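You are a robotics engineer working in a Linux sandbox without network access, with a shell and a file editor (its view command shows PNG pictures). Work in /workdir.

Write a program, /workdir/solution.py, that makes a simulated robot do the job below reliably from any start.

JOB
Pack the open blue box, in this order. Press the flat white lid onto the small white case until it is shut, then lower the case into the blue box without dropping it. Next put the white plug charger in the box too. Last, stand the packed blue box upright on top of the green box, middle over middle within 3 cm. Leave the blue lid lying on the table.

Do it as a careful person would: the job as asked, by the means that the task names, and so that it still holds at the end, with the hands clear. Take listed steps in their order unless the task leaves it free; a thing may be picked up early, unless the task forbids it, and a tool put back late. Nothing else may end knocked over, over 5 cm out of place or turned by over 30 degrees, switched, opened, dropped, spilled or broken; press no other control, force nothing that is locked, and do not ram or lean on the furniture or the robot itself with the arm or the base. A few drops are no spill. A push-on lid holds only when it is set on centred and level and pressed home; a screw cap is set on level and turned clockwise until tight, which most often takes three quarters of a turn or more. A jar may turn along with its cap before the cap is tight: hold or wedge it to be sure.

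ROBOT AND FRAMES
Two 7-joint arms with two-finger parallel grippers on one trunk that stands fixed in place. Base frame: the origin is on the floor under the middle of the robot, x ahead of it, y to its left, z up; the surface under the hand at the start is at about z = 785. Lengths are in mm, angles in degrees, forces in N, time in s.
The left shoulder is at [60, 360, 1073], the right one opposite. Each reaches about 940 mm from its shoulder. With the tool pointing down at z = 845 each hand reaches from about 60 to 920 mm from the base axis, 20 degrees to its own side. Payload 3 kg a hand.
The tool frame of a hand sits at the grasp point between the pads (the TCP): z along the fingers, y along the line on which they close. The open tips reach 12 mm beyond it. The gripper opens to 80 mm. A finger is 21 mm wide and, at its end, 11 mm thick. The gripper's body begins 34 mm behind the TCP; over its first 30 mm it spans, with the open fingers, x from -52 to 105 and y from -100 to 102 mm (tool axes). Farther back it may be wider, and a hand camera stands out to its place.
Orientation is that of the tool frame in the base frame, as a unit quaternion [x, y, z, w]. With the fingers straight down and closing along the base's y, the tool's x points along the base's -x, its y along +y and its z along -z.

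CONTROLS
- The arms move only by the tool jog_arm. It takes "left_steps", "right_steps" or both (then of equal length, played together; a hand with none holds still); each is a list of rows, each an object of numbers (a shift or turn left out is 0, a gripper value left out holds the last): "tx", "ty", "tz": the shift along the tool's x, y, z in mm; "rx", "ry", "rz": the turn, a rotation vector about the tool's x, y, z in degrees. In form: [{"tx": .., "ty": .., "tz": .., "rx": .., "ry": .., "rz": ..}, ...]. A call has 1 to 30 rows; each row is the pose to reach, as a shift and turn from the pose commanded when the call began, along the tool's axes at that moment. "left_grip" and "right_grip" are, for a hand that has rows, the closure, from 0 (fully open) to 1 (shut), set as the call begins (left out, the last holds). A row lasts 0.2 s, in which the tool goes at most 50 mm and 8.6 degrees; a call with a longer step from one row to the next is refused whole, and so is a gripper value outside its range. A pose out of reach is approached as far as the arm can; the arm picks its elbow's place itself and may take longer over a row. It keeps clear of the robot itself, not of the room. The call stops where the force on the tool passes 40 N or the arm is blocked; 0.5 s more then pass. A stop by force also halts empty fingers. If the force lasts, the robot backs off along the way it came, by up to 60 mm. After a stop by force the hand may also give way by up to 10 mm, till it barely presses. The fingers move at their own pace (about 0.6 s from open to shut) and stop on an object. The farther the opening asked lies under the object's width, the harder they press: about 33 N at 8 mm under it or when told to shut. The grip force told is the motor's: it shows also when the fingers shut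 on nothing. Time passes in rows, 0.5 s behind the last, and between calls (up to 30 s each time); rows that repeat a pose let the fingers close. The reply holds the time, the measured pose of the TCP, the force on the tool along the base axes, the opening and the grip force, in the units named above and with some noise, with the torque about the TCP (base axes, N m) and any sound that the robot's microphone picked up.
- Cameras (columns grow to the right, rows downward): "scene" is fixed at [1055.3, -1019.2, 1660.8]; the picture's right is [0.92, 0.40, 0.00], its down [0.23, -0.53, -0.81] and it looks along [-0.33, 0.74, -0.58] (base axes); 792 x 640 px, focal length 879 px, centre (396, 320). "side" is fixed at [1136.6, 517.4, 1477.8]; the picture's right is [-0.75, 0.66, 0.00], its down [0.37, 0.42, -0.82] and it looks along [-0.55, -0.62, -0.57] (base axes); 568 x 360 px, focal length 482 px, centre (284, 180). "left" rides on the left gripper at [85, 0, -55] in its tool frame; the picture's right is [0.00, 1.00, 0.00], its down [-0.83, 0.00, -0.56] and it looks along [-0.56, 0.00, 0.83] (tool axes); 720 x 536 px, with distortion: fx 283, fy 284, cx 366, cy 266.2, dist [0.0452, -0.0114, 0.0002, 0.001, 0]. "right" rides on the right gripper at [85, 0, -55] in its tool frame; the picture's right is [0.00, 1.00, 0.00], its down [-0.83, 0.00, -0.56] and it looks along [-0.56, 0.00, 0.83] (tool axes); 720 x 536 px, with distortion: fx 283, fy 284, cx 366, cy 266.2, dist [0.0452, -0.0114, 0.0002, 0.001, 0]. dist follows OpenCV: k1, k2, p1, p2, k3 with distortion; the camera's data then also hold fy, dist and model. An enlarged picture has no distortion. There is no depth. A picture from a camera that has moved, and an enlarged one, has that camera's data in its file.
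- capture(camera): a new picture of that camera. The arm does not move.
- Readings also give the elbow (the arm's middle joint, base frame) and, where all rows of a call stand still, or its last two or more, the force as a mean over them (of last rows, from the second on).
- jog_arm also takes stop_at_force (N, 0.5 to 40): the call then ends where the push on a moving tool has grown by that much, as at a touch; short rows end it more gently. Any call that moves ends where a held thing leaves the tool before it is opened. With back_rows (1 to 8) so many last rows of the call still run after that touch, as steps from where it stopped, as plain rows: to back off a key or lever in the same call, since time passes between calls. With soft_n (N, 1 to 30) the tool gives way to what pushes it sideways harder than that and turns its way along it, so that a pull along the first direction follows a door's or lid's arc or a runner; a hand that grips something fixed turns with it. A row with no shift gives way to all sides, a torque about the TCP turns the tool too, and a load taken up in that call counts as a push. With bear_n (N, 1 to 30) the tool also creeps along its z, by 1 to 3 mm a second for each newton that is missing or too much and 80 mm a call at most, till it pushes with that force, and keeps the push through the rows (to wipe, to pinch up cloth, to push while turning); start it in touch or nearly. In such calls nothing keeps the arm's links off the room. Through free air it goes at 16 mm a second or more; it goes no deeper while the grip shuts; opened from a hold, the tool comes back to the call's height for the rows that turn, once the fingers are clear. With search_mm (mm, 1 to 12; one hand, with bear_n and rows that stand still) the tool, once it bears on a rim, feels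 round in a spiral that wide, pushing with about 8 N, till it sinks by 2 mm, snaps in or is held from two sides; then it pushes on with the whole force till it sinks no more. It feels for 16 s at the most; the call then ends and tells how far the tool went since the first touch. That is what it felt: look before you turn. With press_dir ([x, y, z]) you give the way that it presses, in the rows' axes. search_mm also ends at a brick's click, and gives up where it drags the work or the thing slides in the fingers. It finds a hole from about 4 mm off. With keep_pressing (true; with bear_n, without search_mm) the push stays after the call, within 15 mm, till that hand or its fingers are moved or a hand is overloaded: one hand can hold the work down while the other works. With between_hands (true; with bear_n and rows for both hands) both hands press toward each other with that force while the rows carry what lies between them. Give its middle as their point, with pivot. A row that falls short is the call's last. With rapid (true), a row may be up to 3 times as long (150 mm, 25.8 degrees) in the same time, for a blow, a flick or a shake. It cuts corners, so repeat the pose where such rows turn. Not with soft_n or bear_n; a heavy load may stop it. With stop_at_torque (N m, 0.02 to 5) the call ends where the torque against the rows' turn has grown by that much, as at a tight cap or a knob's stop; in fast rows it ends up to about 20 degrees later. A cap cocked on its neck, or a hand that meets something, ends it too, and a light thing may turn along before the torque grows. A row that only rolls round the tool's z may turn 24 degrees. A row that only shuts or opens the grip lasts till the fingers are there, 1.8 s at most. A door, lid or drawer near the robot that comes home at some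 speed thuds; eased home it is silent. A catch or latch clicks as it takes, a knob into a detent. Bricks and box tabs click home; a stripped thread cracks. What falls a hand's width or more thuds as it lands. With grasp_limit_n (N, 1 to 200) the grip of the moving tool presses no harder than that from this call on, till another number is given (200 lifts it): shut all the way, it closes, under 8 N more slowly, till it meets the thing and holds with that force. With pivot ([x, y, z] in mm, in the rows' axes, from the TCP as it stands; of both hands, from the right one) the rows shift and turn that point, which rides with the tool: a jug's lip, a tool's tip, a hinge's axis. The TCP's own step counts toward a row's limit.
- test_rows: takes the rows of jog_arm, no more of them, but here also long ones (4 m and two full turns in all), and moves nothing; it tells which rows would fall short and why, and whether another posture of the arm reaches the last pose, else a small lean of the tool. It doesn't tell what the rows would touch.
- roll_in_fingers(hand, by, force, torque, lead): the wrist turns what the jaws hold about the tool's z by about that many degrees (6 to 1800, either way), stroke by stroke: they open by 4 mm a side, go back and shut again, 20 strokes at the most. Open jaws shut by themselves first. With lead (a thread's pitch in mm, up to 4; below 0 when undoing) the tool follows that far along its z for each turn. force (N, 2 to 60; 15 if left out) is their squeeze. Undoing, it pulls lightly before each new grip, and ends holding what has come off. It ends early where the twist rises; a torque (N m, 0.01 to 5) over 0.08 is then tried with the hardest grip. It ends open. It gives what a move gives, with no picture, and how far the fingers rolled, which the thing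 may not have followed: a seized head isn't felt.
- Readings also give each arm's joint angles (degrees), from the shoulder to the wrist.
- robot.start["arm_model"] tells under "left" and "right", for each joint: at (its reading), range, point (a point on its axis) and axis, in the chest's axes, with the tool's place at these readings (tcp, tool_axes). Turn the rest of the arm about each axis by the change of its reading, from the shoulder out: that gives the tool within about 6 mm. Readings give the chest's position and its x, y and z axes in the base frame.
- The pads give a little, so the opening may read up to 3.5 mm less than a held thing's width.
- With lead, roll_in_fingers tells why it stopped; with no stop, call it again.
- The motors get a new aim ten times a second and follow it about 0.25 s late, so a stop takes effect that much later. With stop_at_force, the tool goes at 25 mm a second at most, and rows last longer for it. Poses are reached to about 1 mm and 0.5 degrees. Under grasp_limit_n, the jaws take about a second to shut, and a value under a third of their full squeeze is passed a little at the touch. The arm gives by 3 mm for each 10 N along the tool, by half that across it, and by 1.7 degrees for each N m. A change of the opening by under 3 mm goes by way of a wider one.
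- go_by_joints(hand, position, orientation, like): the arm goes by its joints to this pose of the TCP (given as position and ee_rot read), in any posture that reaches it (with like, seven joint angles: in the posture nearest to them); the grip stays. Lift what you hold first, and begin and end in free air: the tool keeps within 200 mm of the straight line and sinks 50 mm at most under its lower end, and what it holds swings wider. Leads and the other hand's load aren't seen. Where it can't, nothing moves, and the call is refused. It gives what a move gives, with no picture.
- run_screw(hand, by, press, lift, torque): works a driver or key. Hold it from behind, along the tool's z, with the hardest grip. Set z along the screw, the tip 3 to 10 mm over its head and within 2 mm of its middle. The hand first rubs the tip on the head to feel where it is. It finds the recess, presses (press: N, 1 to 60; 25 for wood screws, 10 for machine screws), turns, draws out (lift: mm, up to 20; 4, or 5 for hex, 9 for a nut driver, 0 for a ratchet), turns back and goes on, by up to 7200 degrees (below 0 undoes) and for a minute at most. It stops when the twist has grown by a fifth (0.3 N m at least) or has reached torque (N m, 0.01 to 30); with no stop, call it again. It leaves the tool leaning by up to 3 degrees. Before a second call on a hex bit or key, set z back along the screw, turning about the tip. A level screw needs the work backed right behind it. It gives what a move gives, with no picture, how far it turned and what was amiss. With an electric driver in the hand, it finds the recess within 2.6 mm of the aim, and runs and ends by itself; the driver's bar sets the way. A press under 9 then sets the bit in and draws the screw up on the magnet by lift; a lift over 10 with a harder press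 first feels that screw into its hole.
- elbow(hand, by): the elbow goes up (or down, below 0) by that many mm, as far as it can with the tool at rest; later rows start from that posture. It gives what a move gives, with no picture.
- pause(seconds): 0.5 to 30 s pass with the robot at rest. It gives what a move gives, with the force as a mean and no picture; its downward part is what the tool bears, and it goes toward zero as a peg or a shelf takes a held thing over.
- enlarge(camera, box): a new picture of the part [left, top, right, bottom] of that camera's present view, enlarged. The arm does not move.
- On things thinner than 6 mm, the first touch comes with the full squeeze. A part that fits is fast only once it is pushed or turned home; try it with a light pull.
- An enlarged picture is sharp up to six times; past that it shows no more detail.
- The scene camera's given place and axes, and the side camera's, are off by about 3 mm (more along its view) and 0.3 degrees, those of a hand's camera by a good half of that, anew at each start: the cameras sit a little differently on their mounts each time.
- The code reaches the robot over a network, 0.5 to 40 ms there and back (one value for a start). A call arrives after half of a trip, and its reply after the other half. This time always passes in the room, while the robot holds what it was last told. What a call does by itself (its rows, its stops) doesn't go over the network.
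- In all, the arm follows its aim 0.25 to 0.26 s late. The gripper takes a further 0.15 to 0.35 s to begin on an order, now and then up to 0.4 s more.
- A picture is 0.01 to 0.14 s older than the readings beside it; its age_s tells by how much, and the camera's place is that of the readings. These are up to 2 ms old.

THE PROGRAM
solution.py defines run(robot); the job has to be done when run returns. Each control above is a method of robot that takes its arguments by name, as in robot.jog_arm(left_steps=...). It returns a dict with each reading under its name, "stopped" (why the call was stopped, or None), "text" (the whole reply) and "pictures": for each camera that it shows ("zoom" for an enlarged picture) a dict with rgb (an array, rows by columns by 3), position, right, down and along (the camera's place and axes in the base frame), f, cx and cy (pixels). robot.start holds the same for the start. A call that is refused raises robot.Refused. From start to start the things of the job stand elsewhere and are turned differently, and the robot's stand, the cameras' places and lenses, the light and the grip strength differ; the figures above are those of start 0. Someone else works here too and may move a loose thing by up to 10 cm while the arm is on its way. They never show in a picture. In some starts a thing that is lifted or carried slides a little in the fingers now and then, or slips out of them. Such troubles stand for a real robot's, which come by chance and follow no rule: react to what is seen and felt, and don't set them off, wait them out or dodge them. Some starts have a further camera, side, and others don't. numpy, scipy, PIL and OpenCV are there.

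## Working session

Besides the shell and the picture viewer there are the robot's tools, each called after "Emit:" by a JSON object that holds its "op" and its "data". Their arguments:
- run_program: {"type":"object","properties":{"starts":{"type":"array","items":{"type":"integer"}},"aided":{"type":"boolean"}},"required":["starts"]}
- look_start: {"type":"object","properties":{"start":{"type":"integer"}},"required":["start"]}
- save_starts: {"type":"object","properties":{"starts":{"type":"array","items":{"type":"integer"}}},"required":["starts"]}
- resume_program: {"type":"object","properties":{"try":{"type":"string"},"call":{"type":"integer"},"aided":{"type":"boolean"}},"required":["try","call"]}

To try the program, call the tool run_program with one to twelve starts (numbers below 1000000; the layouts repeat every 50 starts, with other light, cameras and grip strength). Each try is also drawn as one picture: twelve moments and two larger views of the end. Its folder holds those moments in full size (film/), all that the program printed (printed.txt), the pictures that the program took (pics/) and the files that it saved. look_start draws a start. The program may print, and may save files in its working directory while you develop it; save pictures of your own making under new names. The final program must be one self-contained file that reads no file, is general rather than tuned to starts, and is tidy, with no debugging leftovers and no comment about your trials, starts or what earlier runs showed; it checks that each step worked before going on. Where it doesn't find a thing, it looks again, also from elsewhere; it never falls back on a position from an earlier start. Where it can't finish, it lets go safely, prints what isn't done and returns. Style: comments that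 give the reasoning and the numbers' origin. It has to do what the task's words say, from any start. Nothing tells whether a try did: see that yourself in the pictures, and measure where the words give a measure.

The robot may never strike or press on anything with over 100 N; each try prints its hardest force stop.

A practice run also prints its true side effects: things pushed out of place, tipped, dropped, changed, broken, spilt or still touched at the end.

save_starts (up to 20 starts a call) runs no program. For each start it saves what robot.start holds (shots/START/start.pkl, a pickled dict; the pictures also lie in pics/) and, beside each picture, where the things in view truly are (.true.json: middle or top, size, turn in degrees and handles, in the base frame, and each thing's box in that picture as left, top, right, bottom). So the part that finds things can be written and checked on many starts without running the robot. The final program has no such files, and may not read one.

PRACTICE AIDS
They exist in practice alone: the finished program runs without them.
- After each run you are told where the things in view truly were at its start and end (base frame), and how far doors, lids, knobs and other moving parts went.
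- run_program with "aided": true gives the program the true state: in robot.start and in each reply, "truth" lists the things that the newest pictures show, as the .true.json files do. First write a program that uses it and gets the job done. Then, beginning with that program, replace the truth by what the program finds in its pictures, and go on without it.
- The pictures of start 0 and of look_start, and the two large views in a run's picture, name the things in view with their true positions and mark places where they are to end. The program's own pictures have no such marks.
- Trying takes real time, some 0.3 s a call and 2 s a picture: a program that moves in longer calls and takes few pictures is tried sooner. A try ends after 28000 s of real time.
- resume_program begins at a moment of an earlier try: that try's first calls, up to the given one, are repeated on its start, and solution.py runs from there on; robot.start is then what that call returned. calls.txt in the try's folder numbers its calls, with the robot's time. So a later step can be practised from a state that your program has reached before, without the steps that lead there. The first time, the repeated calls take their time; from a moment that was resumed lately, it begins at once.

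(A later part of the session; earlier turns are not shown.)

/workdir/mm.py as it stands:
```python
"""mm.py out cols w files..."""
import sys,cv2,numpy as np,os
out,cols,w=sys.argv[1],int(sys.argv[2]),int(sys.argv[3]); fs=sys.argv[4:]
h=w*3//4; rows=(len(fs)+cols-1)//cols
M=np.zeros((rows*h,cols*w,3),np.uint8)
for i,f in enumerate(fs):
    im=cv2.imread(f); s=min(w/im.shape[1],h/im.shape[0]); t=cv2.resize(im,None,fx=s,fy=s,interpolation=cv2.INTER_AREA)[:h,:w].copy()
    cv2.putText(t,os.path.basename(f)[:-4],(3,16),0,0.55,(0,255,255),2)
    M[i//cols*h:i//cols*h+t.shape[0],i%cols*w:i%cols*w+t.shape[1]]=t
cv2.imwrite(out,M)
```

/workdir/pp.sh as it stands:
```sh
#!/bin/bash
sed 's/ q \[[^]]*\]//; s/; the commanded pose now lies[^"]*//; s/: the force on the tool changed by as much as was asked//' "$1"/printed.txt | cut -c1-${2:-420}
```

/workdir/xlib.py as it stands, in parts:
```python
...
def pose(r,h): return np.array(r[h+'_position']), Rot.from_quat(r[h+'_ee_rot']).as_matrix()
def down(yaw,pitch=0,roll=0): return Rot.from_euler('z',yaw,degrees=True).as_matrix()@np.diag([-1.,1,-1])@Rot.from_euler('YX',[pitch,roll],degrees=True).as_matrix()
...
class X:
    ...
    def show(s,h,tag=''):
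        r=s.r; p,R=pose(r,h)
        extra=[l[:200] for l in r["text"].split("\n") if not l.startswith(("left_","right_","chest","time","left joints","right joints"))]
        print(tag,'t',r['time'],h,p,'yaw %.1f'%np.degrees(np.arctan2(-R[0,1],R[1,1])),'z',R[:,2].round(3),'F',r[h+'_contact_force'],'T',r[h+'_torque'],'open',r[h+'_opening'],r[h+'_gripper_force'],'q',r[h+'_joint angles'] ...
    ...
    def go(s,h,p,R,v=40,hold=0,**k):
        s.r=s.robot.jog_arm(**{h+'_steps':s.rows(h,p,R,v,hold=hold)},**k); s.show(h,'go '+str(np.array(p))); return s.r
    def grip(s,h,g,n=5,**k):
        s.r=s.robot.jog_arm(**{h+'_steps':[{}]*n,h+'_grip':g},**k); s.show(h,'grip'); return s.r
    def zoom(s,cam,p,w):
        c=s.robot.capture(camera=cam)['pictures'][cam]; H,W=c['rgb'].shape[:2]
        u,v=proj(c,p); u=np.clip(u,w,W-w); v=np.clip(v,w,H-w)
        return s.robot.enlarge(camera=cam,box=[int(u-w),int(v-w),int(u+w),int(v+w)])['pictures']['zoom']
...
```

```bash
cd /workdir; ./pp.sh $(ls -d runs/* | tail -1) 900 | awk '/fine/{printf "%s",$0; next}{print}'
```

```text
   fine [ 1.2  0.3 -0.6]   fine [ 0.5 -1.1  1.1]   fine [-0.2 -0.1  1.2]   fine [ 0.1  0.  -0.5]   fine [-1.   0.1 -0.1]   fine [ 0.2 -0.3 -0.1]   fine [ 0.5  0.6 -0.1]   fine [-0.2 -0.5 -0.5]   fine [-0.1  0.5  0.6]TRY 0 0 [ -2.1   0.  -10.5] [686.  67. 820.]
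go [688.1  67.  860. ] t 37.8 left [687.5  67.  867.1] yaw -15.2 z [ 0.17 -0.04 -0.98] F [-0.4, -0.4, 1.0] T [-0.02, 0.0, -0.01] open 57.6 18.5 ["stopped in row 11 (left hand)"] [(' case', [686.0, 67.0, 821.0], -106.0, 0, [785.0, 856.0]), ('e lid', [686.0, 67.0, 857.0], 75.0, 0, [852.0, 862.0])]
   fine [ 0.4 -0.4 -0.1]   fine [ 0.13 -0.12  0.  ]TRY 2 0 [ -1.4   0.4 -10.9] [686.  67. 820.]
go [685.47  67.12 860.  ] t 41.5 left [685.5  67.6 871.5] yaw -15.2 z [ 0.17 -0.05 -0.98] F [-0.7, 0.5, 0.7] T [0.01, -0.03, -0.01] open 57.6 18.4 ["stopped in row 6 (left hand)"] [(' case', [686.0, 68.0, 821.0], -106.0, 0, [785.0, 856.0]), ('e lid', [684.0, 68.0, 861.0], 75.0, 0, [856.0, 866.0])]
   fine [-0.6  0.7 -0.6]   fine [0.5 0.3 0.1]   fine [-0.23 -1.48  0.1 ]   fine [ 0.07 -0.58  0.  ]   fine [-0.43  0.72  0.1 ]   fine [ 0.77  0.02 -0.1 ]   fine [ 0.67  0.02 -0.1 ]TRY -2 0 [ -1.5   0.7 -10.1] [686.  68. 820.]
go [689.43  66.78 860.  ] t 49.8 left [689.2  66.9 871.1] yaw -15.2 z [ 0.17 -0.05 -0.98] F [-1.0, 0.9, -0.4] T [0.02, 0.02, 0.0] open 57.6 18.7 ["stopped in row 6 (left hand)"] [(' case', [686.0, 68.0, 821.0], -106.0, 0, [785.0, 856.0]), ('e lid', [688.0, 67.0, 861.0], 75.0, 0, [856.0, 866.0])]
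   fine [-0.4 -0.6 -0.8]   fine [0.4 0.7 0.7]   fine [-0.2 -0.4 -0.7]   fine [0.28 0.17 1.8 ]   fine [ 0.38  0.07 -0.6 ]   fine [-0.22 -0.63 -0.6 ]   fine [ 0.18 -0.03  0.5 ]   fine [ 0.08  0.07 -0.3 ]TRY 0 2 [ -1.8   0.4 -10.3] [686.  68. 820.]
go [688.32  69.53 860.  ] t 59.1 left [687.8  70.3 871.1] yaw -15.1 z [ 0.18 -0.05 -0.98] F [1.0, 1.2, -0.5] T [0.01, 0.01, 0.02] open 57.6 17.9 ["stopped in row 6 (left hand)"] [(' case', [686.0, 68.0, 821.0], -106.0, 0, [785.0, 856.0]), ('e lid', [686.0, 71.0, 861.0], 75.0, 0, [856.0, 866.0])]
   fine [-0.1  0.3  0.1]   fine [0.12 0.13 0.3 ]TRY 0 -2 [ -1.9   0.7 -10.1] [686.  68. 820.]
go [687.38  65.37 860.  ] t 62.8 left [687.3  65.6 871.5] yaw -14.8 z [ 0.17 -0.04 -0.98] F [0.6, -0.1, -0.3] T [0.02, 0.02, 0.02] open 57.6 18.6 ["stopped in row 6 (left hand)"] [(' case', [686.0, 68.0, 820.0], -106.0, 0, [785.0, 856.0]), ('e lid', [686.0, 66.0, 861.0], 75.0, 0, [856.0, 866.0])]
   fine [ 0.7 -0.5  0. ]   fine [-0.1  -0.08 -0.5 ]   fine [-0.3   0.32  0.5 ]   fine [ 0.4   0.22 -0.8 ]   fine [-0.    0.12  0.6 ]   fine [ 0.2   0.12 -0.7 ]TRY 3 0 [ -1.7   0.5 -11. ] [686.  68. 820.]
go [684.8   68.28 860.  ] t 70.3 left [684.2  67.9 871.3] yaw -15.0 z [ 0.16 -0.04 -0.99] F [-0.6, -0.1, -0.5] T [0.03, 0.0, 0.03] open 57.6 18.4 ["stopped in row 7 (left hand)"] [(' case', [685.0, 68.0, 820.0], -106.0, 0, [785.0, 856.0]), ('e lid', [682.0, 68.0, 861.0], 75.0, 1, [856.0, 866.0])]
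   fine [0.6 0.2 0. ]   fine [-0.2   0.18 -0.5 ]   fine [-0.5  -0.42  0.6 ]   fine [ 0.5  -0.72 -0.9 ]   fine [0.2  0.88 0.8 ]   fine [-0.6  -0.52 -0.4 ]TRY -3 0 [ -1.6   0.8 -11. ] [685.  68. 820.]
go [689.5   66.42 860.  ] t 77.6 left [689.4  66.  871.4] yaw -15.1 z [ 0.17 -0.04 -0.98] F [-0.7, 0.3, 0.6] T [0.0, 0.01, -0.02] open 57.6 18.1 ["stopped in row 6 (left hand)"] [(' case', [686.0, 67.0, 820.0], -106.0, 0, [785.0, 856.0]), ('e lid', [688.0, 66.0, 861.0], 75.0, 0, [856.0, 866.0])]
   fine [0.  0.1 0. ]   fine [ 0.02 -0.3  -0.1 ]TRY 0 3 [ -1.   -0.1 -11. ] [686.  67. 820.]
go [687.78  70.   860.  ] t 81.4 left [688.   69.7 871.3] yaw -15.0 z [ 0.17 -0.05 -0.98] F [-0.7, 0.2, 0.4] T [-0.02, 0.04, 0.02] open 57.6 18.0 ["stopped in row 6 (left hand)"] [(' case', [686.0, 67.0, 821.0], -106.0, 0, [785.0, 856.0]), ('e lid', [686.0, 70.0, 861.0], 75.0, 0, [856.0, 866.0])]
   fine [-0.3  1.1  0.1]   fine [ 0.5 -1.3  0.2]   fine [0.  0.4 0. ]   fine [ 0.38  0.7  -0.2 ]   fine [-0.12 -0.1  -0.1 ]TRY 0 -3 [ -2.    0.6 -10. ] [686.  67. 820.]
go [687.22  63.5  860.  ] t 87.8 left [686.7  62.4 871.3] yaw -14.7 z [ 0.17 -0.04 -0.98] F [0.1, 0.6, -0.2] T [0.01, 0.0, 0.0] open 57.6 18.8 ["stopped in row 6 (left hand)"] [(' case', [686.0, 67.0, 821.0], -106.0, 0, [785.0, 856.0]), ('e lid', [685.0, 63.0, 861.0], 76.0, 0, [856.0, 866.0])]
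   fine [ 0.  -0.3 -0.4]   fine [0.06 0.36 0.3 ]   fine [0.16 0.36 0.4 ]   fine [-0.64 -0.74  0.4 ]   fine [ 0.26  0.36 -0.6 ]   fine [ 0.26  0.36 -0.6 ]TRY 4 0 [ -2.    0.3 -10.6] [686.  67. 820.]
go [684.14  67.74 860.  ] t 95.3 left [684.1  67.6 871.5] yaw -14.6 z [ 0.17 -0.04 -0.98] F [0.6, 0.3, 0.1] T [0.0, -0.02, 0.01] open 57.6 18.4 ["stopped in row 7 (left hand)"] [(' case', [686.0, 68.0, 820.0], -106.0, 0, [785.0, 856.0]), ('e lid', [682.0, 68.0, 861.0], 76.0, 0, [856.0, 866.0])]
   fine [-1.1  0.4 -0.4]   fine [1.  0.1 0.5]   fine [-0.3 -0.3 -0.2]   fine [-0.24 -0.86 -0.3 ]   fine [ 0.16  0.04 -0.4 ]   fine [ 0.16  0.04 -0.4 ]   fine [0.86 0.84 0.7 ]   fine [-0.04 -0.56 -0.4 ]TRY 0 4 [ -1.7   0.3 -10.8] [686.  67. 820.]
go [688.74  70.56 860.  ] t 104.7 left [688.   70.2 871.1] yaw -14.7 z [ 0.17 -0.05 -0.98] F [-0.6, -0.5, 1.1] T [0.01, 0.02, 0.01] open 57.6 17.8 ["stopped in row 7 (left hand)"] [(' case', [686.0, 67.0, 821.0], -106.0, 0, [785.0, 856.0]), ('e lid', [686.0, 71.0, 861.0], 76.0, 0, [856.0, 866.0])]
   fine [ 0.   0.  -0.9]   fine [0.3 0.4 0.2]   fine [-0.3 -0.5  0.2]   fine [0.2 0.4 0.2]   fine [ 0.  -0.3  0.1]go [687.7  66.7 860. ] t 112.0 left [687.8  66.8 866.8] yaw -15.0 z [ 0.17 -0.05 -0.98] F [-0.2, 0.0, 1.9] T [0.02, 0.0, -0.02] open 57.6 18.1 ["stopped in row 11 (left hand)"] [(' case', [686.0, 68.0, 821.0], -106.0, 0, [785.0, 856.0]), ('e lid', [686.0, 67.0, 857.0], 75.0, 1, [851.0, 862.0])]
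bear 3 t 114.2 left [687.7  67.  866.7] yaw -15.1 z [ 0.17 -0.05 -0.98] F [0.7, 0.0, 3.0] T [0.04, -0.03, 0.01] open 57.6 18.4 [] [(' case', [686.0, 68.0, 820.0], -106.0, 0, [785.0, 856.0]), ('e lid', [686.0, 67.0, 856.0], 75.0, 0, [851.0, 861.0])]
bear 6 t 116.3 left [687.9  67.  866.5] yaw -15.1 z [ 0.17 -0.05 -0.98] F [-0.3, -0.3, 6.3] T [0.01, 0.02, -0.03] open 57.6 18.7 [] [(' case', [686.0, 68.0, 820.0], -106.0, 0, [785.0, 856.0]), ('e lid', [686.0, 67.0, 856.0], 75.0, 0, [851.0, 861.0])]
bear 9 t 118.5 left [687.9  67.1 866.4] yaw -15.0 z [ 0.17 -0.05 -0.98] F [0.1, 0.2, 8.3] T [0.03, 0.0, 0.02] open 57.6 18.3 [] [(' case', [686.0, 68.0, 820.0], -106.0, 0, [785.0, 856.0]), ('e lid', [686.0, 67.0, 856.0], 75.0, 0, [851.0, 861.0])]
bear 12 t 120.6 left [687.9  66.9 865.5] yaw -15.1 z [ 0.17 -0.05 -0.98] F [0.0, 0.3, 11.8] T [0.17, 0.02, 0.0] open 57.6 18.0 ['heard: snap'] [(' case', [686.0, 67.0, 820.0], -106.0, 0, [785.0, 856.0]), ('e lid', [686.0, 68.0, 855.0], 75.0, 0, [850.0, 860.0])]
{'stopped': None, 'time': 120.6, 'left_position': [687.9, 66.9, 865.5], 'left_ee_rot': [0.131, 0.987, -0.013, 0.09], 'left_contact_force': [0.0, 0.3, 11.8], 'left_mean force': [-0.09, 0.5, 11.23], 'left_torque': [0.17, 0.02, 0.0], 'left_opening': 57.6, 'left_gripper_force': 18.0, 'left_joint angles': [66.1, 48.2, -46.7, 99.3, 47.3, 42.2, -17.1], 'left_elbow': [224.5, 135.4, 1239.7], 'right_position': [524.8, -235.6, 1160.4], 'right_ee_rot': [0.0, 1.0, 0.0, 0.0], 'right_contact_force': [0.9, 0.4, 0.4], 'right_mean force': [0.02, 0.06, 0.11], 'right_torque': [0.03, 0.0, -0.01], 'right_opening': 80.0, 'right_gripper_force': 0.1, 'right_joint angles': [6.3, -14.4, 7.8, 121.1, 2.0, 73.2, 13.3], 'right_elbow': [59.1, -350.2, 1394.1], "left joints allow a turn about the tool's z of": [250.0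, -140.0], 'chest position': [-0.4, 0.0, 1073.0], 'chest axes': [[1.0, 0.0, 0.0003], [0.0, 1.0, 0.0], [-0.
```

```bash
cd /workdir; tail -2 runs/005_start12/calls.txt; cat > e.py <<'E'
def run(robot):
    x=X(robot); go=x.go; x.watch=('small case','plug charger')
    go('left',[685,67,1000],down(0)); go('left',[400,500,1100],down(0))
    h='right'
    go(h,[684,68,960],down(75),hold=1); go(h,[684,68,852],down(75),hold=1)
    x.grip(h,1,grasp_limit_n=30); x.zoom(h,[684,68,850],150)
    go(h,[684,68,980],down(75),hold=1)
    b=np.array([754,-216,0.]); a=np.radians(9); L=np.array([np.cos(a),np.sin(a),0]); S=np.array([-L[1],L[0],0])
    p=b+L*35
    go(h,p+[0,0,980],down(99),hold=1); x.zoom(h,b+[0,0,850],200); x.zoom('scene',b+[0,0,850],90)
    go(h,p+[0,0,870],down(99),hold=1)
    go(h,p+[0,0,840],down(99),v=2,stop_at_force=2); x.zoom('scene',b+[0,0,850],90)
    x.grip(h,0.1); go(h,p+[0,0,960],down(99),hold=1)
    x.grip(h,0)
    go(h,[746,-73,900],down(-9),hold=1);x.zoom(h,[738,-72,797],100)
    x.grip(h,0.35)
    go(h,[746,-73,900],down(-9,0,-20),hold=1)
    go(h,[746,-73,812],down(-9,0,-20),v=10,stop_at_force=3)
    x.grip(h,1); x.zoom(h,[738,-72,797],150)
    go(h,[746,-73,930],down(-9,0,-20),hold=1)
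    p=b-L*30
    go(h,p+[0,0,930],down(9),hold=1)
    go(h,p+[0,0,860],down(9),hold=1)
    go(h,p+[0,0,835],down(9),v=2,stop_at_force=2); x.zoom('scene',b+[0,0,850],90)
    q=pose(x.r,h)[0]; go(h,q+[0,0,2],down(9),hold=1); x.zoom(h,b+[0,0,850],200)
    x.grip(h,0.35); x.zoom(h,b+[0,0,850],200)
    go(h,p+[0,0,960],down(9),hold=1);x.zoom(h,b+[0,0,850],200)
    x.watch=('box','small case','plug charger')
    p=b+S*58
    x.grip(h,0.6)
    go(h,p+[0,0,930],down(9),hold=1);go(h,p+[0,0,866],down(9),v=10,stop_at_force=3)
    x.grip(h,1,grasp_limit_n=200); x.zoom(h,p+[0,0,870],200)
    go(h,p+[0,0,900],down(9),v=10,hold=3); x.zoom('scene',b+[0,0,880],100)
    x.r=robot.pause(seconds=2); x.show(h); print(x.r[h+'_mean force'])
    go(h,p+[0,0,975],down(9),v=20,hold=3)
    g=np.array([481,-61,0])+S*58
    go(h,g+[0,0,975],down(9),v=25,hold=3); x.zoom('scene',[481,-61,900],100);x.zoom(h,g+[0,0,900],250)
    go(h,g+[0,0,935],down(9),v=3,stop_at_force=4)
    x.grip(h,0.6); go(h,g+[0,0,1050],down(9),hold=1);x.zoom('scene',[481,-61,900],100);x.zoom(h,[481,-61,900],200)
E
cat xlib.py e.py > solution.py
```

```text
90 92.3 s jog_arm
91 93.5 s jog_arm
```

Emit:
{"op": "resume_program", "data": {"try": "005_start12", "call": 91, "aided": true}}

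```text
start 12: the program ran to its end; ended at 162 s after 67 calls; force stops 0; side effects: none; picture: runs/008_start12/film.png
truly, at the start (base frame, mm): small case middle [686.0, 67.0, 820.0], turned -105.0 degrees; box middle [754.0, -216.0, 833.0], turned -81.0 degrees; plug charger middle [738.0, -72.0, 797.0], turned 171.0 degrees; box middle [481.0, -61.0, 824.0], turned -14.0 degrees; small case lid middle [820.0, 172.0, 790.0], turned 90.0 degrees; stop button middle [794.0, 408.0, 884.0], slid to 0.0 (shut 0.0, open 6.0); curled paper middle [580.0, -439.0, 803.0]; box lid middle [320.0, -378.0, 798.0], turned 90.0 degrees; stop button box middle [827.0, 423.0, 827.0], turned 24.0 degrees
truly, at the end (base frame, mm): small case middle [521.0, -52.0, 903.0], turned -85.0 degrees; box middle [497.0, -58.0, 912.0], turned -81.0 degrees; plug charger middle [738.0, -72.0, 797.0], turned 171.0 degrees; box middle [481.0, -61.0, 824.0], turned -14.0 degrees; small case lid middle [521.0, -53.0, 939.0], turned 94.0 degrees
truly, parts that move: stop button slides from 0 (shut) to 6 (open) mm: 0 at the start, 0 to 0 on the way, 0 at the end; right table drawer slides from 0 (shut) to 340 (open) mm: 0 at the start, 0 to 0 on the way, 0 at the end; middle table drawer slides from 0 (shut) to 340 (open) mm: 0 at the start, 0 to 0 on the way, 0 at the end
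, -85.0, 0, [826.0, 897.0]), ('box', [770.0, -215.0, 870.0], -81.0, 0, [822.0, 919.0]), ('arger', [738.0, -72.0, 797.0], 171.0, 0, [785.0, 809.0]), ('box', [481.0, -61.0, 824.0], -14.0, 0, [785.0, 864.0])]
[-0.1, 0.05, -1.1]
go [ 744.93 -158.71  975.  ] t 151.4 right [ 744.  -158.7  975.6] yaw 9.1 z [-0. -0. -1.] F [0.1, -1.2, -1.0] T [0.04, 0.02, 0.01] open 5.2 30.9 q [12.5, 34.5, 5.0, 83.0, -3.2, 62.7, 9.0] [] [(' case', [794.0, -208.0, 937.0], -85.0, 0, [901.0, 973.0]), ('box', [769.0, -214.0, 946.0], -81.0, 0, [897.0, 995.0]), ('arger', [738.0, -72.0, 797.0], 171.0, 0, [785.0, 809.0]), ('box', [481.0, -61.0, 824.0], -14.0, 0, [785.0, 864.0])]
go [471.93  -3.71 975.  ] t 155.1 right [474.3  -2.6 973.7] yaw 9.1 z [-0.   -0.01 -1.  ] F [-0.3, -0.1, 0.0] T [0.04, 0.01, 0.0] open 5.2 30.9 q [27.0, 7.0, 14.0, 125.2, -2.6, 48.2, 33.7] [] [(' case', [524.0, -52.0, 935.0], -85.0, 1, [899.0, 971.0]), ('box', [499.0, -58.0, 944.0], -81.0, 1, [895.0, 994.0]), ('arger', [738.0, -72.0, 797.0], 171.0, 0, [785.0, 809.0]), ('box', [481.0, -61.0, 824.0], -14.0, 0, [785.0, 864.0])]
go [471.93  -3.71 935.  ] t 158.4 right [471.7  -2.7 942.2] yaw 8.9 z [ 0. -0. -1.] F [-1.2, -0.8, 3.3] T [-0.01, 0.07, 0.04] open 5.2 31.2 q [27.3, 9.7, 13.9, 127.1, -3.7, 43.5, 34.7] ["stopped in row 13 (right hand): the force on the tool changed by as much as was asked; the commanded pose now lies on the row's line, as far along as the tool got"] [(' case', [521.0, -52.0, 904.0], -85.0, 1, [868.0, 940.0]), ('box', [496.0, -58.0, 913.0], -81.0, 1, [864.0, 962.0]), ('arger', [738.0, -72.0, 797.0], 171.0, 0, [785.0, 809.0]), ('box', [481.0, -61.0, 824.0], -14.0, 0, [785.0, 864.0])]
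grip t 160.4 right [471.6  -2.7 942.4] yaw 8.9 z [ 0. -0. -1.] F [-0.6, 0.2, 0.7] T [0.03, 0.0, 0.03] open 32.2 0.0 q [27.2, 9.7, 13.9, 127.1, -3.7, 43.6, 34.7] [] [(' case', [521.0, -52.0, 903.0], -85.0, 0, [868.0, 939.0]), ('box', [497.0, -58.0, 912.0], -81.0, 0, [864.0, 961.0]), ('arger', [738.0, -72.0, 797.0], 171.0, 0, [785.0, 809.0]), ('box', [481.0, -61.0, 824.0], -14.0, 0, [785.0, 864.0])]
go [ 471.93   -3.71 1050.  ] t 161.7 right [ 472.2   -4.5 1049.4] yaw 8.9 z [-0.  0. -1.] F [0.3, 1.4, 0.0] T [0.03, 0.0, 0.01] open 32.2 0.1 q [26.4, 0.7, 14.4, 121.1, 0.0, 58.2, 31.8] [] [(' case', [521.0, -52.0, 903.0], -85.0, 0, [868.0, 939.0]), ('box', [497.0, -58.0, 912.0], -81.0, 0, [864.0, 961.0]), ('arger', [738.0, -72.0, 797.0], 171.0, 0, [785.0, 809.0]), ('box', [481.0, -61.0, 824.0], -14.0, 0, [785.0, 864.0])]
```

```bash
cd /workdir; ./pp.sh runs/008_start12 330 | head -27;  cd runs/008_start12/pics; python3 /workdir/mm.py /tmp/a.png 4 495 $(ls *zoom.png | tail -16)
```

```text
go [ 685   67 1000] t 94.3 left [688.9  69.8 999.9] yaw 0.2 z [-0. -0. -1.] F [0.3, 0.7, -0.2] T [-0.05, 0.03, 0.0] open 79.7 0.1 [] [(' case', [684.0, 69.0, 820.0], -105.0, 0, [785.0, 856.0]), ('arger', [738.0, -72.0, 797.0], 171.0, 0, [785.0, 809.0])]
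go [ 400  500 1100] t 97.7 left [ 399.4  499.  1101.3] yaw -0.1 z [-0. -0. -1.] F [0.0, -0.7, -0.1] T [0.01, 0.01, -0.01] open 79.7 0.1 [] [(' case', [684.0, 69.0, 820.0], -105.0, 0, [785.0, 856.0]), ('arger', [738.0, -72.0, 797.0], 171.0, 0, [785.0, 809.0])]
go [684  68 960] t 100.4 right [682.8  67.8 958.7] yaw 74.8 z [-0.  0. -1.] F [0.0, 0.8, 0.0] T [-0.01, -0.02, -0.04] open 80.0 0.1 [] [(' case', [684.0, 69.0, 820.0], -105.0, 0, [785.0, 856.0]), ('arger', [738.0, -72.0, 797.0], 171.0, 0, [785.0, 809.0])]
go [684  68 852] t 101.7 right [685.7  67.  852. ] yaw 75.3 z [ 0.01 -0.   -1.  ] F [-0.1, -0.5, 0.0] T [0.0, 0.01, -0.04] open 80.0 0.1 [] [(' case', [684.0, 69.0, 820.0], -105.0, 0, [785.0, 856.0]), ('arger', [738.0, -72.0, 797.0], 171.0, 0, [785.0, 809.0])]
grip t 103.9 right [685.8  66.9 852.5] yaw 75.2 z [ 0.01 -0.   -1.  ] F [-0.5, 0.4, -0.5] T [-0.01, 0.0, 0.0] open 40.6 30.5 [] [(' case', [685.0, 68.0, 821.0], -104.0, 1, [785.0, 857.0]), ('arger', [738.0, -72.0, 797.0], 171.0, 0, [785.0, 809.0])]
go [684  68 980] t 105.5 right [684.3  69.8 981.1] yaw 75.2 z [-0.  0. -1.] F [-0.1, -0.4, -0.7] T [-0.01, 0.04, 0.0] open 40.6 30.7 [] [(' case', [684.0, 71.0, 949.0], -104.0, 2, [913.0, 985.0]), ('arger', [738.0, -72.0, 797.0], 171.0, 0, [785.0, 809.0])]
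go [ 788.57 -210.52  980.  ] t 107.8 right [ 786.2 -214.5  979.7] yaw 98.6 z [-0.  0. -1.] F [-1.0, -0.8, -0.3] T [0.01, -0.01, 0.0] open 40.6 30.5 [] [(' case', [785.0, -213.0, 948.0], -81.0, 2, [912.0, 984.0]), ('arger', [738.0, -72.0, 797.0], 171.0, 0, [785.0, 809.0])]
go [ 788.57 -210.52  870.  ] t 109.3 right [ 791.8 -209.5  875.6] yaw 99.1 z [ 0.02 -0.   -1.  ] F [-1.1, -1.0, 8.4] T [0.07, -0.3, -0.04] open 40.6 30.6 [] [(' case', [791.0, -209.0, 844.0], -80.0, 1, [808.0, 880.0]), ('arger', [738.0, -72.0, 797.0], 171.0, 0, [785.0, 809.0])]
go [ 788.57 -210.52  840.  ] t 110.3 right [ 791.2 -209.6  876.3] yaw 99.1 z [ 0.01 -0.01 -1.  ] F [-0.3, -2.0, 3.2] T [0.03, -0.16, 0.0] open 40.6 31.2 ["stopped in row 2 (right hand)"] [(' case', [791.0, -209.0, 845.0], -80.0, 1, [809.0, 881.0]), ('arger', [738.0, -72.0, 797.0], 171.0, 0, [785.0, 809.0])]
grip t 113.1 right [ 791.6 -209.4  877.2] yaw 99.1 z [ 0.02 -0.   -1.  ] F [0.5, -0.1, 0.5] T [0.0, 0.01, -0.01] open 71.5 0.1 [] [(' case', [794.0, -208.0, 824.0], -85.0, 0, [789.0, 860.0]), ('arger', [738.0, -72.0, 797.0], 171.0, 0, [785.0, 809.0])]
go [ 788.57 -210.52  960.  ] t 114.5 right [ 789.9 -208.9  956.6] yaw 99.1 z [-0.02 -0.   -1.  ] F [0.1, -0.2, 0.1] T [0.02, -0.03, 0.02] open 71.5 0.1 [] [(' case', [794.0, -208.0, 824.0], -85.0, 0, [789.0, 860.0]), ('arger', [738.0, -72.0, 797.0], 171.0, 0, [785.0, 809.0])]
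grip t 116.2 right [ 789.9 -208.8  956.6] yaw 99.1 z [-0.02 -0.   -1.  ] F [0.4, 0.0, -0.1] T [-0.04, 0.06, 0.0] open 79.7 0.0 [] [(' case', [794.0, -208.0, 824.0], -85.0, 0, [789.0, 860.0]), ('arger', [738.0, -72.0, 797.0], 171.0, 0, [785.0, 809.0])]
go [746 -73 900] t 119.7 right [745.9 -73.9 900.4] yaw -8.9 z [ 0.  0. -1.] F [0.2, 1.1, -0.3] T [0.01, -0.02, -0.01] open 79.7 0.0 [] [(' case', [794.0, -208.0, 824.0], -85.0, 0, [789.0, 860.0]), ('arger', [738.0, -72.0, 797.0], 171.0, 0, [785.0, 809.0])]
grip t 121.7 right [746.  -74.1 900.5] yaw -8.9 z [ 0.  0. -1.] F [-0.2, -0.5, 0.4] T [0.0, 0.03, 0.0] open 51.5 0.1 [] [(' case', [794.0, -208.0, 824.0], -85.0, 0, [789.0, 860.0]), ('arger', [738.0, -72.0, 797.0], 171.0, 0, [785.0, 809.0])]
go [746 -73 900] t 123.1 right [744.6 -72.9 900.4] yaw -9.0 z [ 0.05  0.34 -0.94] F [-0.6, 0.6, -0.3] T [0.02, 0.01, 0.02] open 51.5 0.1 [] [(' case', [794.0, -208.0, 824.0], -85.0, 0, [789.0, 860.0]), ('arger', [738.0, -72.0, 797.0], 171.0, 0, [785.0, 809.0])]
go [746 -73 812] t 124.7 right [745.5 -73.  881.7] yaw -9.0 z [ 0.05  0.33 -0.94] F [0.3, -0.8, 0.6] T [-0.05, 0.02, 0.05] open 51.5 0.0 ["stopped in row 3 (right hand)"] [(' case', [794.0, -208.0, 824.0], -85.0, 0, [789.0, 860.0]), ('arger', [738.0, -72.0, 797.0], 171.0, 0, [785.0, 809.0])]
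grip t 127.0 right [745.3 -73.1 881.9] yaw -9.0 z [ 0.05  0.33 -0.94] F [0.1, 0.9, -0.6] T [-0.03, 0.01, -0.02] open 0.0 24.0 [] [(' case', [794.0, -208.0, 824.0], -85.0, 0, [789.0, 860.0]), ('arger', [738.0, -72.0, 797.0], 171.0, 0, [785.0, 809.0])]
go [746 -73 930] t 128.3 right [745.8 -73.7 930.8] yaw -9.0 z [ 0.05  0.34 -0.94] F [-1.0, 1.0, -0.9] T [0.0, 0.01, 0.0] open 0.0 24.6 [] [(' case', [794.0, -208.0, 824.0], -85.0, 0, [789.0, 860.0]), ('arger', [738.0, -72.0, 797.0], 171.0, 0, [785.0, 809.0])]
go [ 724.37 -220.69  930.  ] t 129.9 right [ 722.  -220.7  930.1] yaw 8.8 z [-0.  0. -1.] F [-0.2, 0.1, -0.1] T [0.01, -0.01, 0.02] open 0.0 24.6 [] [(' case', [794.0, -208.0, 824.0], -85.0, 0, [789.0, 860.0]), ('arger', [738.0, -72.0, 797.0], 171.0, 0, [785.0, 809.0])]
go [ 724.37 -220.69  860.  ] t 131.1 right [ 724.7 -219.5  858.9] yaw 8.9 z [ 0. -0. -1.] F [-0.1, -0.7, 0.3] T [-0.03, 0.03, 0.01] open 0.0 24.0 [] [(' case', [794.0, -208.0, 824.0], -85.0, 0, [789.0, 860.0]), ('arger', [738.0, -72.0, 797.0], 171.0, 0, [785.0, 809.0])]
go [ 724.37 -220.69  835.  ] t 132.0 right [ 725.8 -219.7  858.5] yaw 8.8 z [ 0. -0. -1.] F [0.8, 0.1, -0.3] T [0.01, -0.02, -0.01] open 0.0 24.3 ["stopped in row 2 (right hand)"] [(' case', [794.0, -208.0, 824.0], -85.0, 0, [789.0, 860.0]), ('arger', [738.0, -72.0, 797.0], 171.0, 0, [785.0, 809.0])]
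go [ 725.8 -219.7  860.5] t 133.0 right [ 725.6 -219.5  861.3] yaw 8.8 z [ 0. -0. -1.] F [0.0, 0.7, 0.8] T [-0.03, 0.02, 0.01] open 0.0 24.0 [] [(' case', [794.0, -208.0, 824.0], -85.0, 0, [789.0, 860.0]), ('arger', [738.0, -72.0, 797.0], 171.0, 0, [785.0, 809.0])]
grip t 135.2 right [ 725.9 -220.   860.6] yaw 9.3 z [-0. -0. -1.] F [0.8, 0.6, 0.5] T [0.02, 0.0, 0.02] open 52.2 0.0 [] [(' case', [794.0, -208.0, 824.0], -85.0, 0, [789.0, 860.0]), ('arger', [738.0, -72.0, 797.0], 171.0, 0, [785.0, 809.0])]
go [ 724.37 -220.69  960.  ] t 136.6 right [ 724.2 -220.1  962.5] yaw 8.7 z [ 0.  0. -1.] F [-0.1, -0.3, -0.8] T [0.0, 0.0, -0.02] open 52.2 0.1 [] [(' case', [794.0, -208.0, 824.0], -85.0, 0, [789.0, 860.0]), ('arger', [738.0, -72.0, 797.0], 171.0, 0, [785.0, 809.0])]
grip t 138.7 right [ 724.2 -220.1  962.3] yaw 8.7 z [ 0.  0. -1.] F [0.7, 0.7, -0.2] T [0.0, -0.02, 0.01] open 32.0 0.1 [] [(' case', [794.0, -208.0, 824.0], -85.0, 0, [789.0, 860.0]), ('box', [769.0, -213.0, 833.0], -81.0, 0, [785.0, 882.0]), ('arger', [738.0, -72.0, 797.0], 171.0, 0, [785.0, 809.0]), ('box', [481.0, -61.0, 824
go [ 744.93 -158.71  930.  ] t 139.8 right [ 745.9 -157.5  930.1] yaw 9.2 z [-0.   -0.01 -1.  ] F [0.1, 0.4, 0.2] T [-0.04, -0.01, 0.02] open 32.0 0.1 [] [(' case', [794.0, -208.0, 824.0], -85.0, 0, [789.0, 860.0]), ('box', [769.0, -213.0, 833.0], -81.0, 0, [785.0, 882.0]), ('arger', [738.0, -72.0, 797.0], 171.0, 0, [785.0, 809.
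go [ 744.93 -158.71  866.  ] t 142.9 right [ 744.8 -159.7  863.1] yaw 9.1 z [ 0.  0. -1.] F [-0.6, -0.5, -0.2] T [0.04, 0.0, 0.01] open 32.0 0.0 [] [(' case', [794.0, -208.0, 824.0], -85.0, 0, [789.0, 860.0]), ('box', [769.0, -213.0, 833.0], -81.0, 0, [785.0, 882.0]), ('arger', [738.0, -72.0, 797.0], 171.0, 0, [785.0, 809.0]), (
```

View /tmp/a.png

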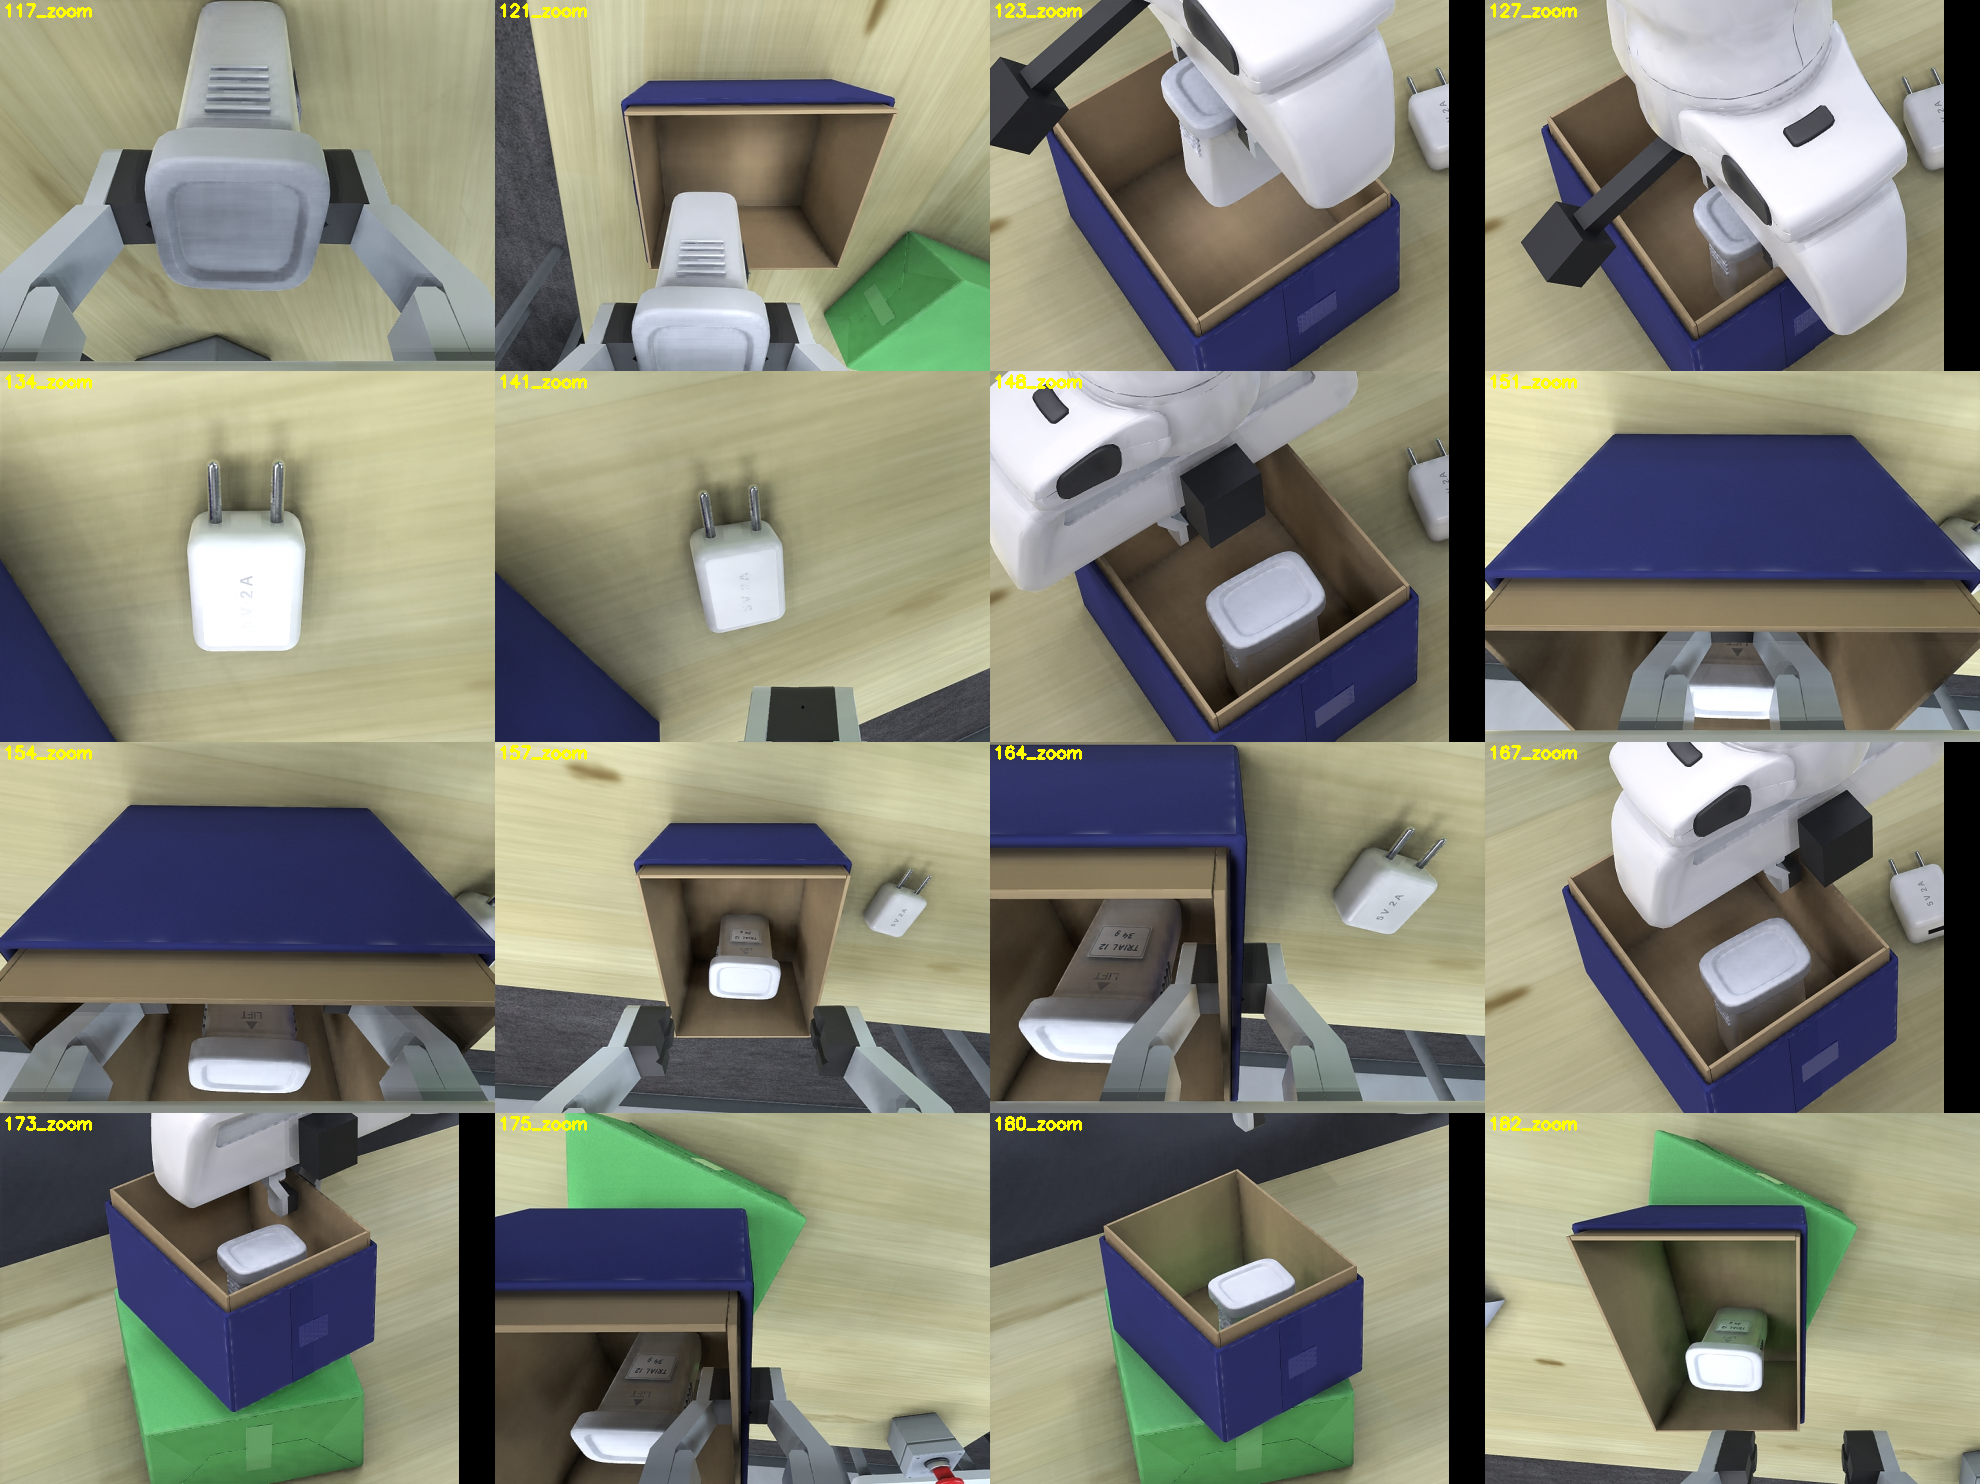

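```bash
cd /workdir; cat > e.py <<'E'
def run(robot):
    x=X(robot); go=x.go; x.watch=('plug charger','box')
    go('left',[400,500,1100],down(0))
    h='right'
    b=np.array([754,-216,0.]); a=np.radians(9); L=np.array([np.cos(a),np.sin(a),0]); S=np.array([-L[1],L[0],0])
    x.grip(h,0.5)
    for yaw,d in ((9,0),(9,-35),(9,35),(99,0)):
        p=b+L*d
        go(h,p+[0,0,930],down(yaw),hold=1); go(h,p+[0,0,865],down(yaw),hold=1)
        go(h,p+[0,0,835],down(yaw),v=1,stop_at_force=3)
        go(h,p+[0,0,930],down(yaw),hold=1)
    x.grip(h,0.3)
    go(h,[746,-73,930],down(-9),hold=1)
    go(h,[746,-73,811],down(-9),v=10,stop_at_force=3)
    x.grip(h,1,grasp_limit_n=30); x.zoom(h,[738,-72,797],150)
    go(h,[746,-73,930],down(-9),hold=1)
    go(h,b+[0,0,930],down(9),hold=1); go(h,b+[0,0,852],down(9),v=10,hold=1)
    x.grip(h,0.4); x.zoom('scene',b+[0,0,850],90)
    go(h,b+[0,0,950],down(9),hold=1);x.zoom(h,b+[0,0,820],150)
E
cat xlib.py e.py > solution.py
```

```text
(no output)
```

Emit:
{"op": "run_program", "data": {"starts": [12], "aided": true}}

```text
start 12: the program ran to its end; ended at 55 s after 33 calls; force stops 0; side effects: none; picture: runs/009_start12/film.png
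truly, at the start (base frame, mm): small case middle [686.0, 67.0, 820.0], turned -105.0 degrees; box middle [754.0, -216.0, 833.0], turned -81.0 degrees; plug charger middle [738.0, -72.0, 797.0], turned 171.0 degrees; box middle [481.0, -61.0, 824.0], turned -14.0 degrees; small case lid middle [820.0, 172.0, 790.0], turned 90.0 degrees; stop button middle [794.0, 408.0, 884.0], slid to 0.0 (shut 0.0, open 6.0); curled paper middle [580.0, -439.0, 803.0]; box lid middle [320.0, -378.0, 798.0], turned 90.0 degrees; stop button box middle [827.0, 423.0, 827.0], turned 24.0 degrees
truly, at the end (base frame, mm): small case middle [686.0, 67.0, 820.0], turned -105.0 degrees; box middle [753.0, -215.0, 833.0], turned -81.0 degrees; plug charger middle [738.0, -72.0, 797.0], turned 171.0 degrees; box middle [481.0, -61.0, 824.0], turned -14.0 degrees; curled paper middle [580.0, -439.0, 803.0]; middle table drawer middle [724.0, -475.0, 656.0], slid to 0.0 (shut 0.0, open 340.0); small case lid middle [820.0, 172.0, 790.0], turned 90.0 degrees
truly, parts that move: stop button slides from 0 (shut) to 6 (open) mm: 0 at the start, 0 to 0 on the way, 0 at the end; middle table drawer slides from 0 (shut) to 340 (open) mm: 0 at the start, 0 to 0 on the way, 0 at the end; right table drawer slides from 0 (shut) to 340 (open) mm: 0 at the start, 0 to 0 on the way, 0 at the end
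-3.2, 54.2, 33.5] ["stopped in row 9 (right hand): the force on the tool changed by as much as was asked; the commanded pose now lies on the row's line, as far along as the tool got"] [('box', [753.0, -215.0, 833.0], -81.0, 0, [785.0, 882.0]), ('arger', [738.0, -72.0, 797.0], 171.0, 0, [785.0, 809.0]), ('box', [481.0, -61.0, 824.0], -14.0, 0, [785.0, 864.0])]
grip t 44.6 right [744.9 -72.8 848. ] yaw -9.1 z [ 0. -0. -1.] F [-0.2, 0.1, -0.1] T [0.03, 0.02, -0.01] open 0.1 23.4 q [20.4, 50.1, 3.2, 75.8, -3.2, 54.2, 33.4] [] [('box', [753.0, -215.0, 833.0], -81.0, 0, [785.0, 882.0]), ('arger', [738.0, -72.0, 797.0], 171.0, 0, [785.0, 809.0]), ('box', [481.0, -61.0, 824.0], -14.0, 0, [785.0, 864.0])]
go [746 -73 930] t 46.0 right [744.3 -73.3 929.8] yaw -9.1 z [-0.  0. -1.] F [1.4, 0.7, 0.2] T [0.01, 0.01, -0.02] open 0.1 23.6 q [20.1, 43.4, 3.6, 75.0, -2.5, 61.8, 33.0] [] [('box', [753.0, -215.0, 833.0], -81.0, 0, [785.0, 882.0]), ('arger', [738.0, -72.0, 797.0], 171.0, 0, [785.0, 809.0]), ('box', [481.0, -61.0, 824.0], -14.0, 0, [785.0, 864.0])]
go [ 754. -216.  930.] t 47.7 right [ 754.4 -216.2  929.3] yaw 8.9 z [ 0.  0. -1.] F [-0.1, 0.1, 0.3] T [0.02, -0.01, 0.03] open 0.1 24.1 q [7.7, 36.6, 5.0, 86.9, -3.4, 56.4, 4.6] [] [('box', [753.0, -215.0, 833.0], -81.0, 0, [785.0, 882.0]), ('arger', [738.0, -72.0, 797.0], 171.0, 0, [785.0, 809.0]), ('box', [481.0, -61.0, 824.0], -14.0, 0, [785.0, 864.0])]
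go [ 754. -216.  852.] t 50.1 right [ 756.3 -216.   856.6] yaw 8.9 z [ 0.  0. -1.] F [1.4, -0.7, 5.0] T [0.28, 0.06, -0.05] open 0.1 23.3 q [8.0, 43.1, 4.5, 87.1, -3.9, 49.9, 4.9] [] [('box', [753.0, -215.0, 833.0], -81.0, 0, [784.0, 882.0]), ('arger', [738.0, -72.0, 797.0], 171.0, 0, [785.0, 809.0]), ('box', [481.0, -61.0, 824.0], -14.0, 0, [785.0, 864.0])]
grip t 53.0 right [ 756.2 -215.8  857.9] yaw 8.9 z [-0.    0.01 -1.  ] F [0.1, -0.1, 1.0] T [0.03, 0.05, -0.01] open 48.3 0.2 q [7.6, 43.0, 4.9, 87.1, -3.4, 49.9, 4.5] [] [('box', [753.0, -215.0, 833.0], -81.0, 0, [785.0, 882.0]), ('arger', [738.0, -72.0, 797.0], 171.0, 0, [785.0, 809.0]), ('box', [481.0, -61.0, 824.0], -14.0, 0, [785.0, 864.0])]
go [ 754. -216.  950.] t 54.5 right [ 754.1 -216.   946.3] yaw 9.3 z [ 0.   -0.01 -1.  ] F [-0.1, -0.6, 0.4] T [-0.02, -0.01, 0.02] open 48.3 0.1 q [8.2, 35.5, 4.6, 86.0, -3.9, 58.7, 4.7] [] [('box', [753.0, -215.0, 833.0], -81.0, 0, [785.0, 882.0]), ('arger', [738.0, -72.0, 797.0], 171.0, 0, [785.0, 809.0]), ('box', [481.0, -61.0, 824.0], -14.0, 0, [785.0, 864.0])]
```

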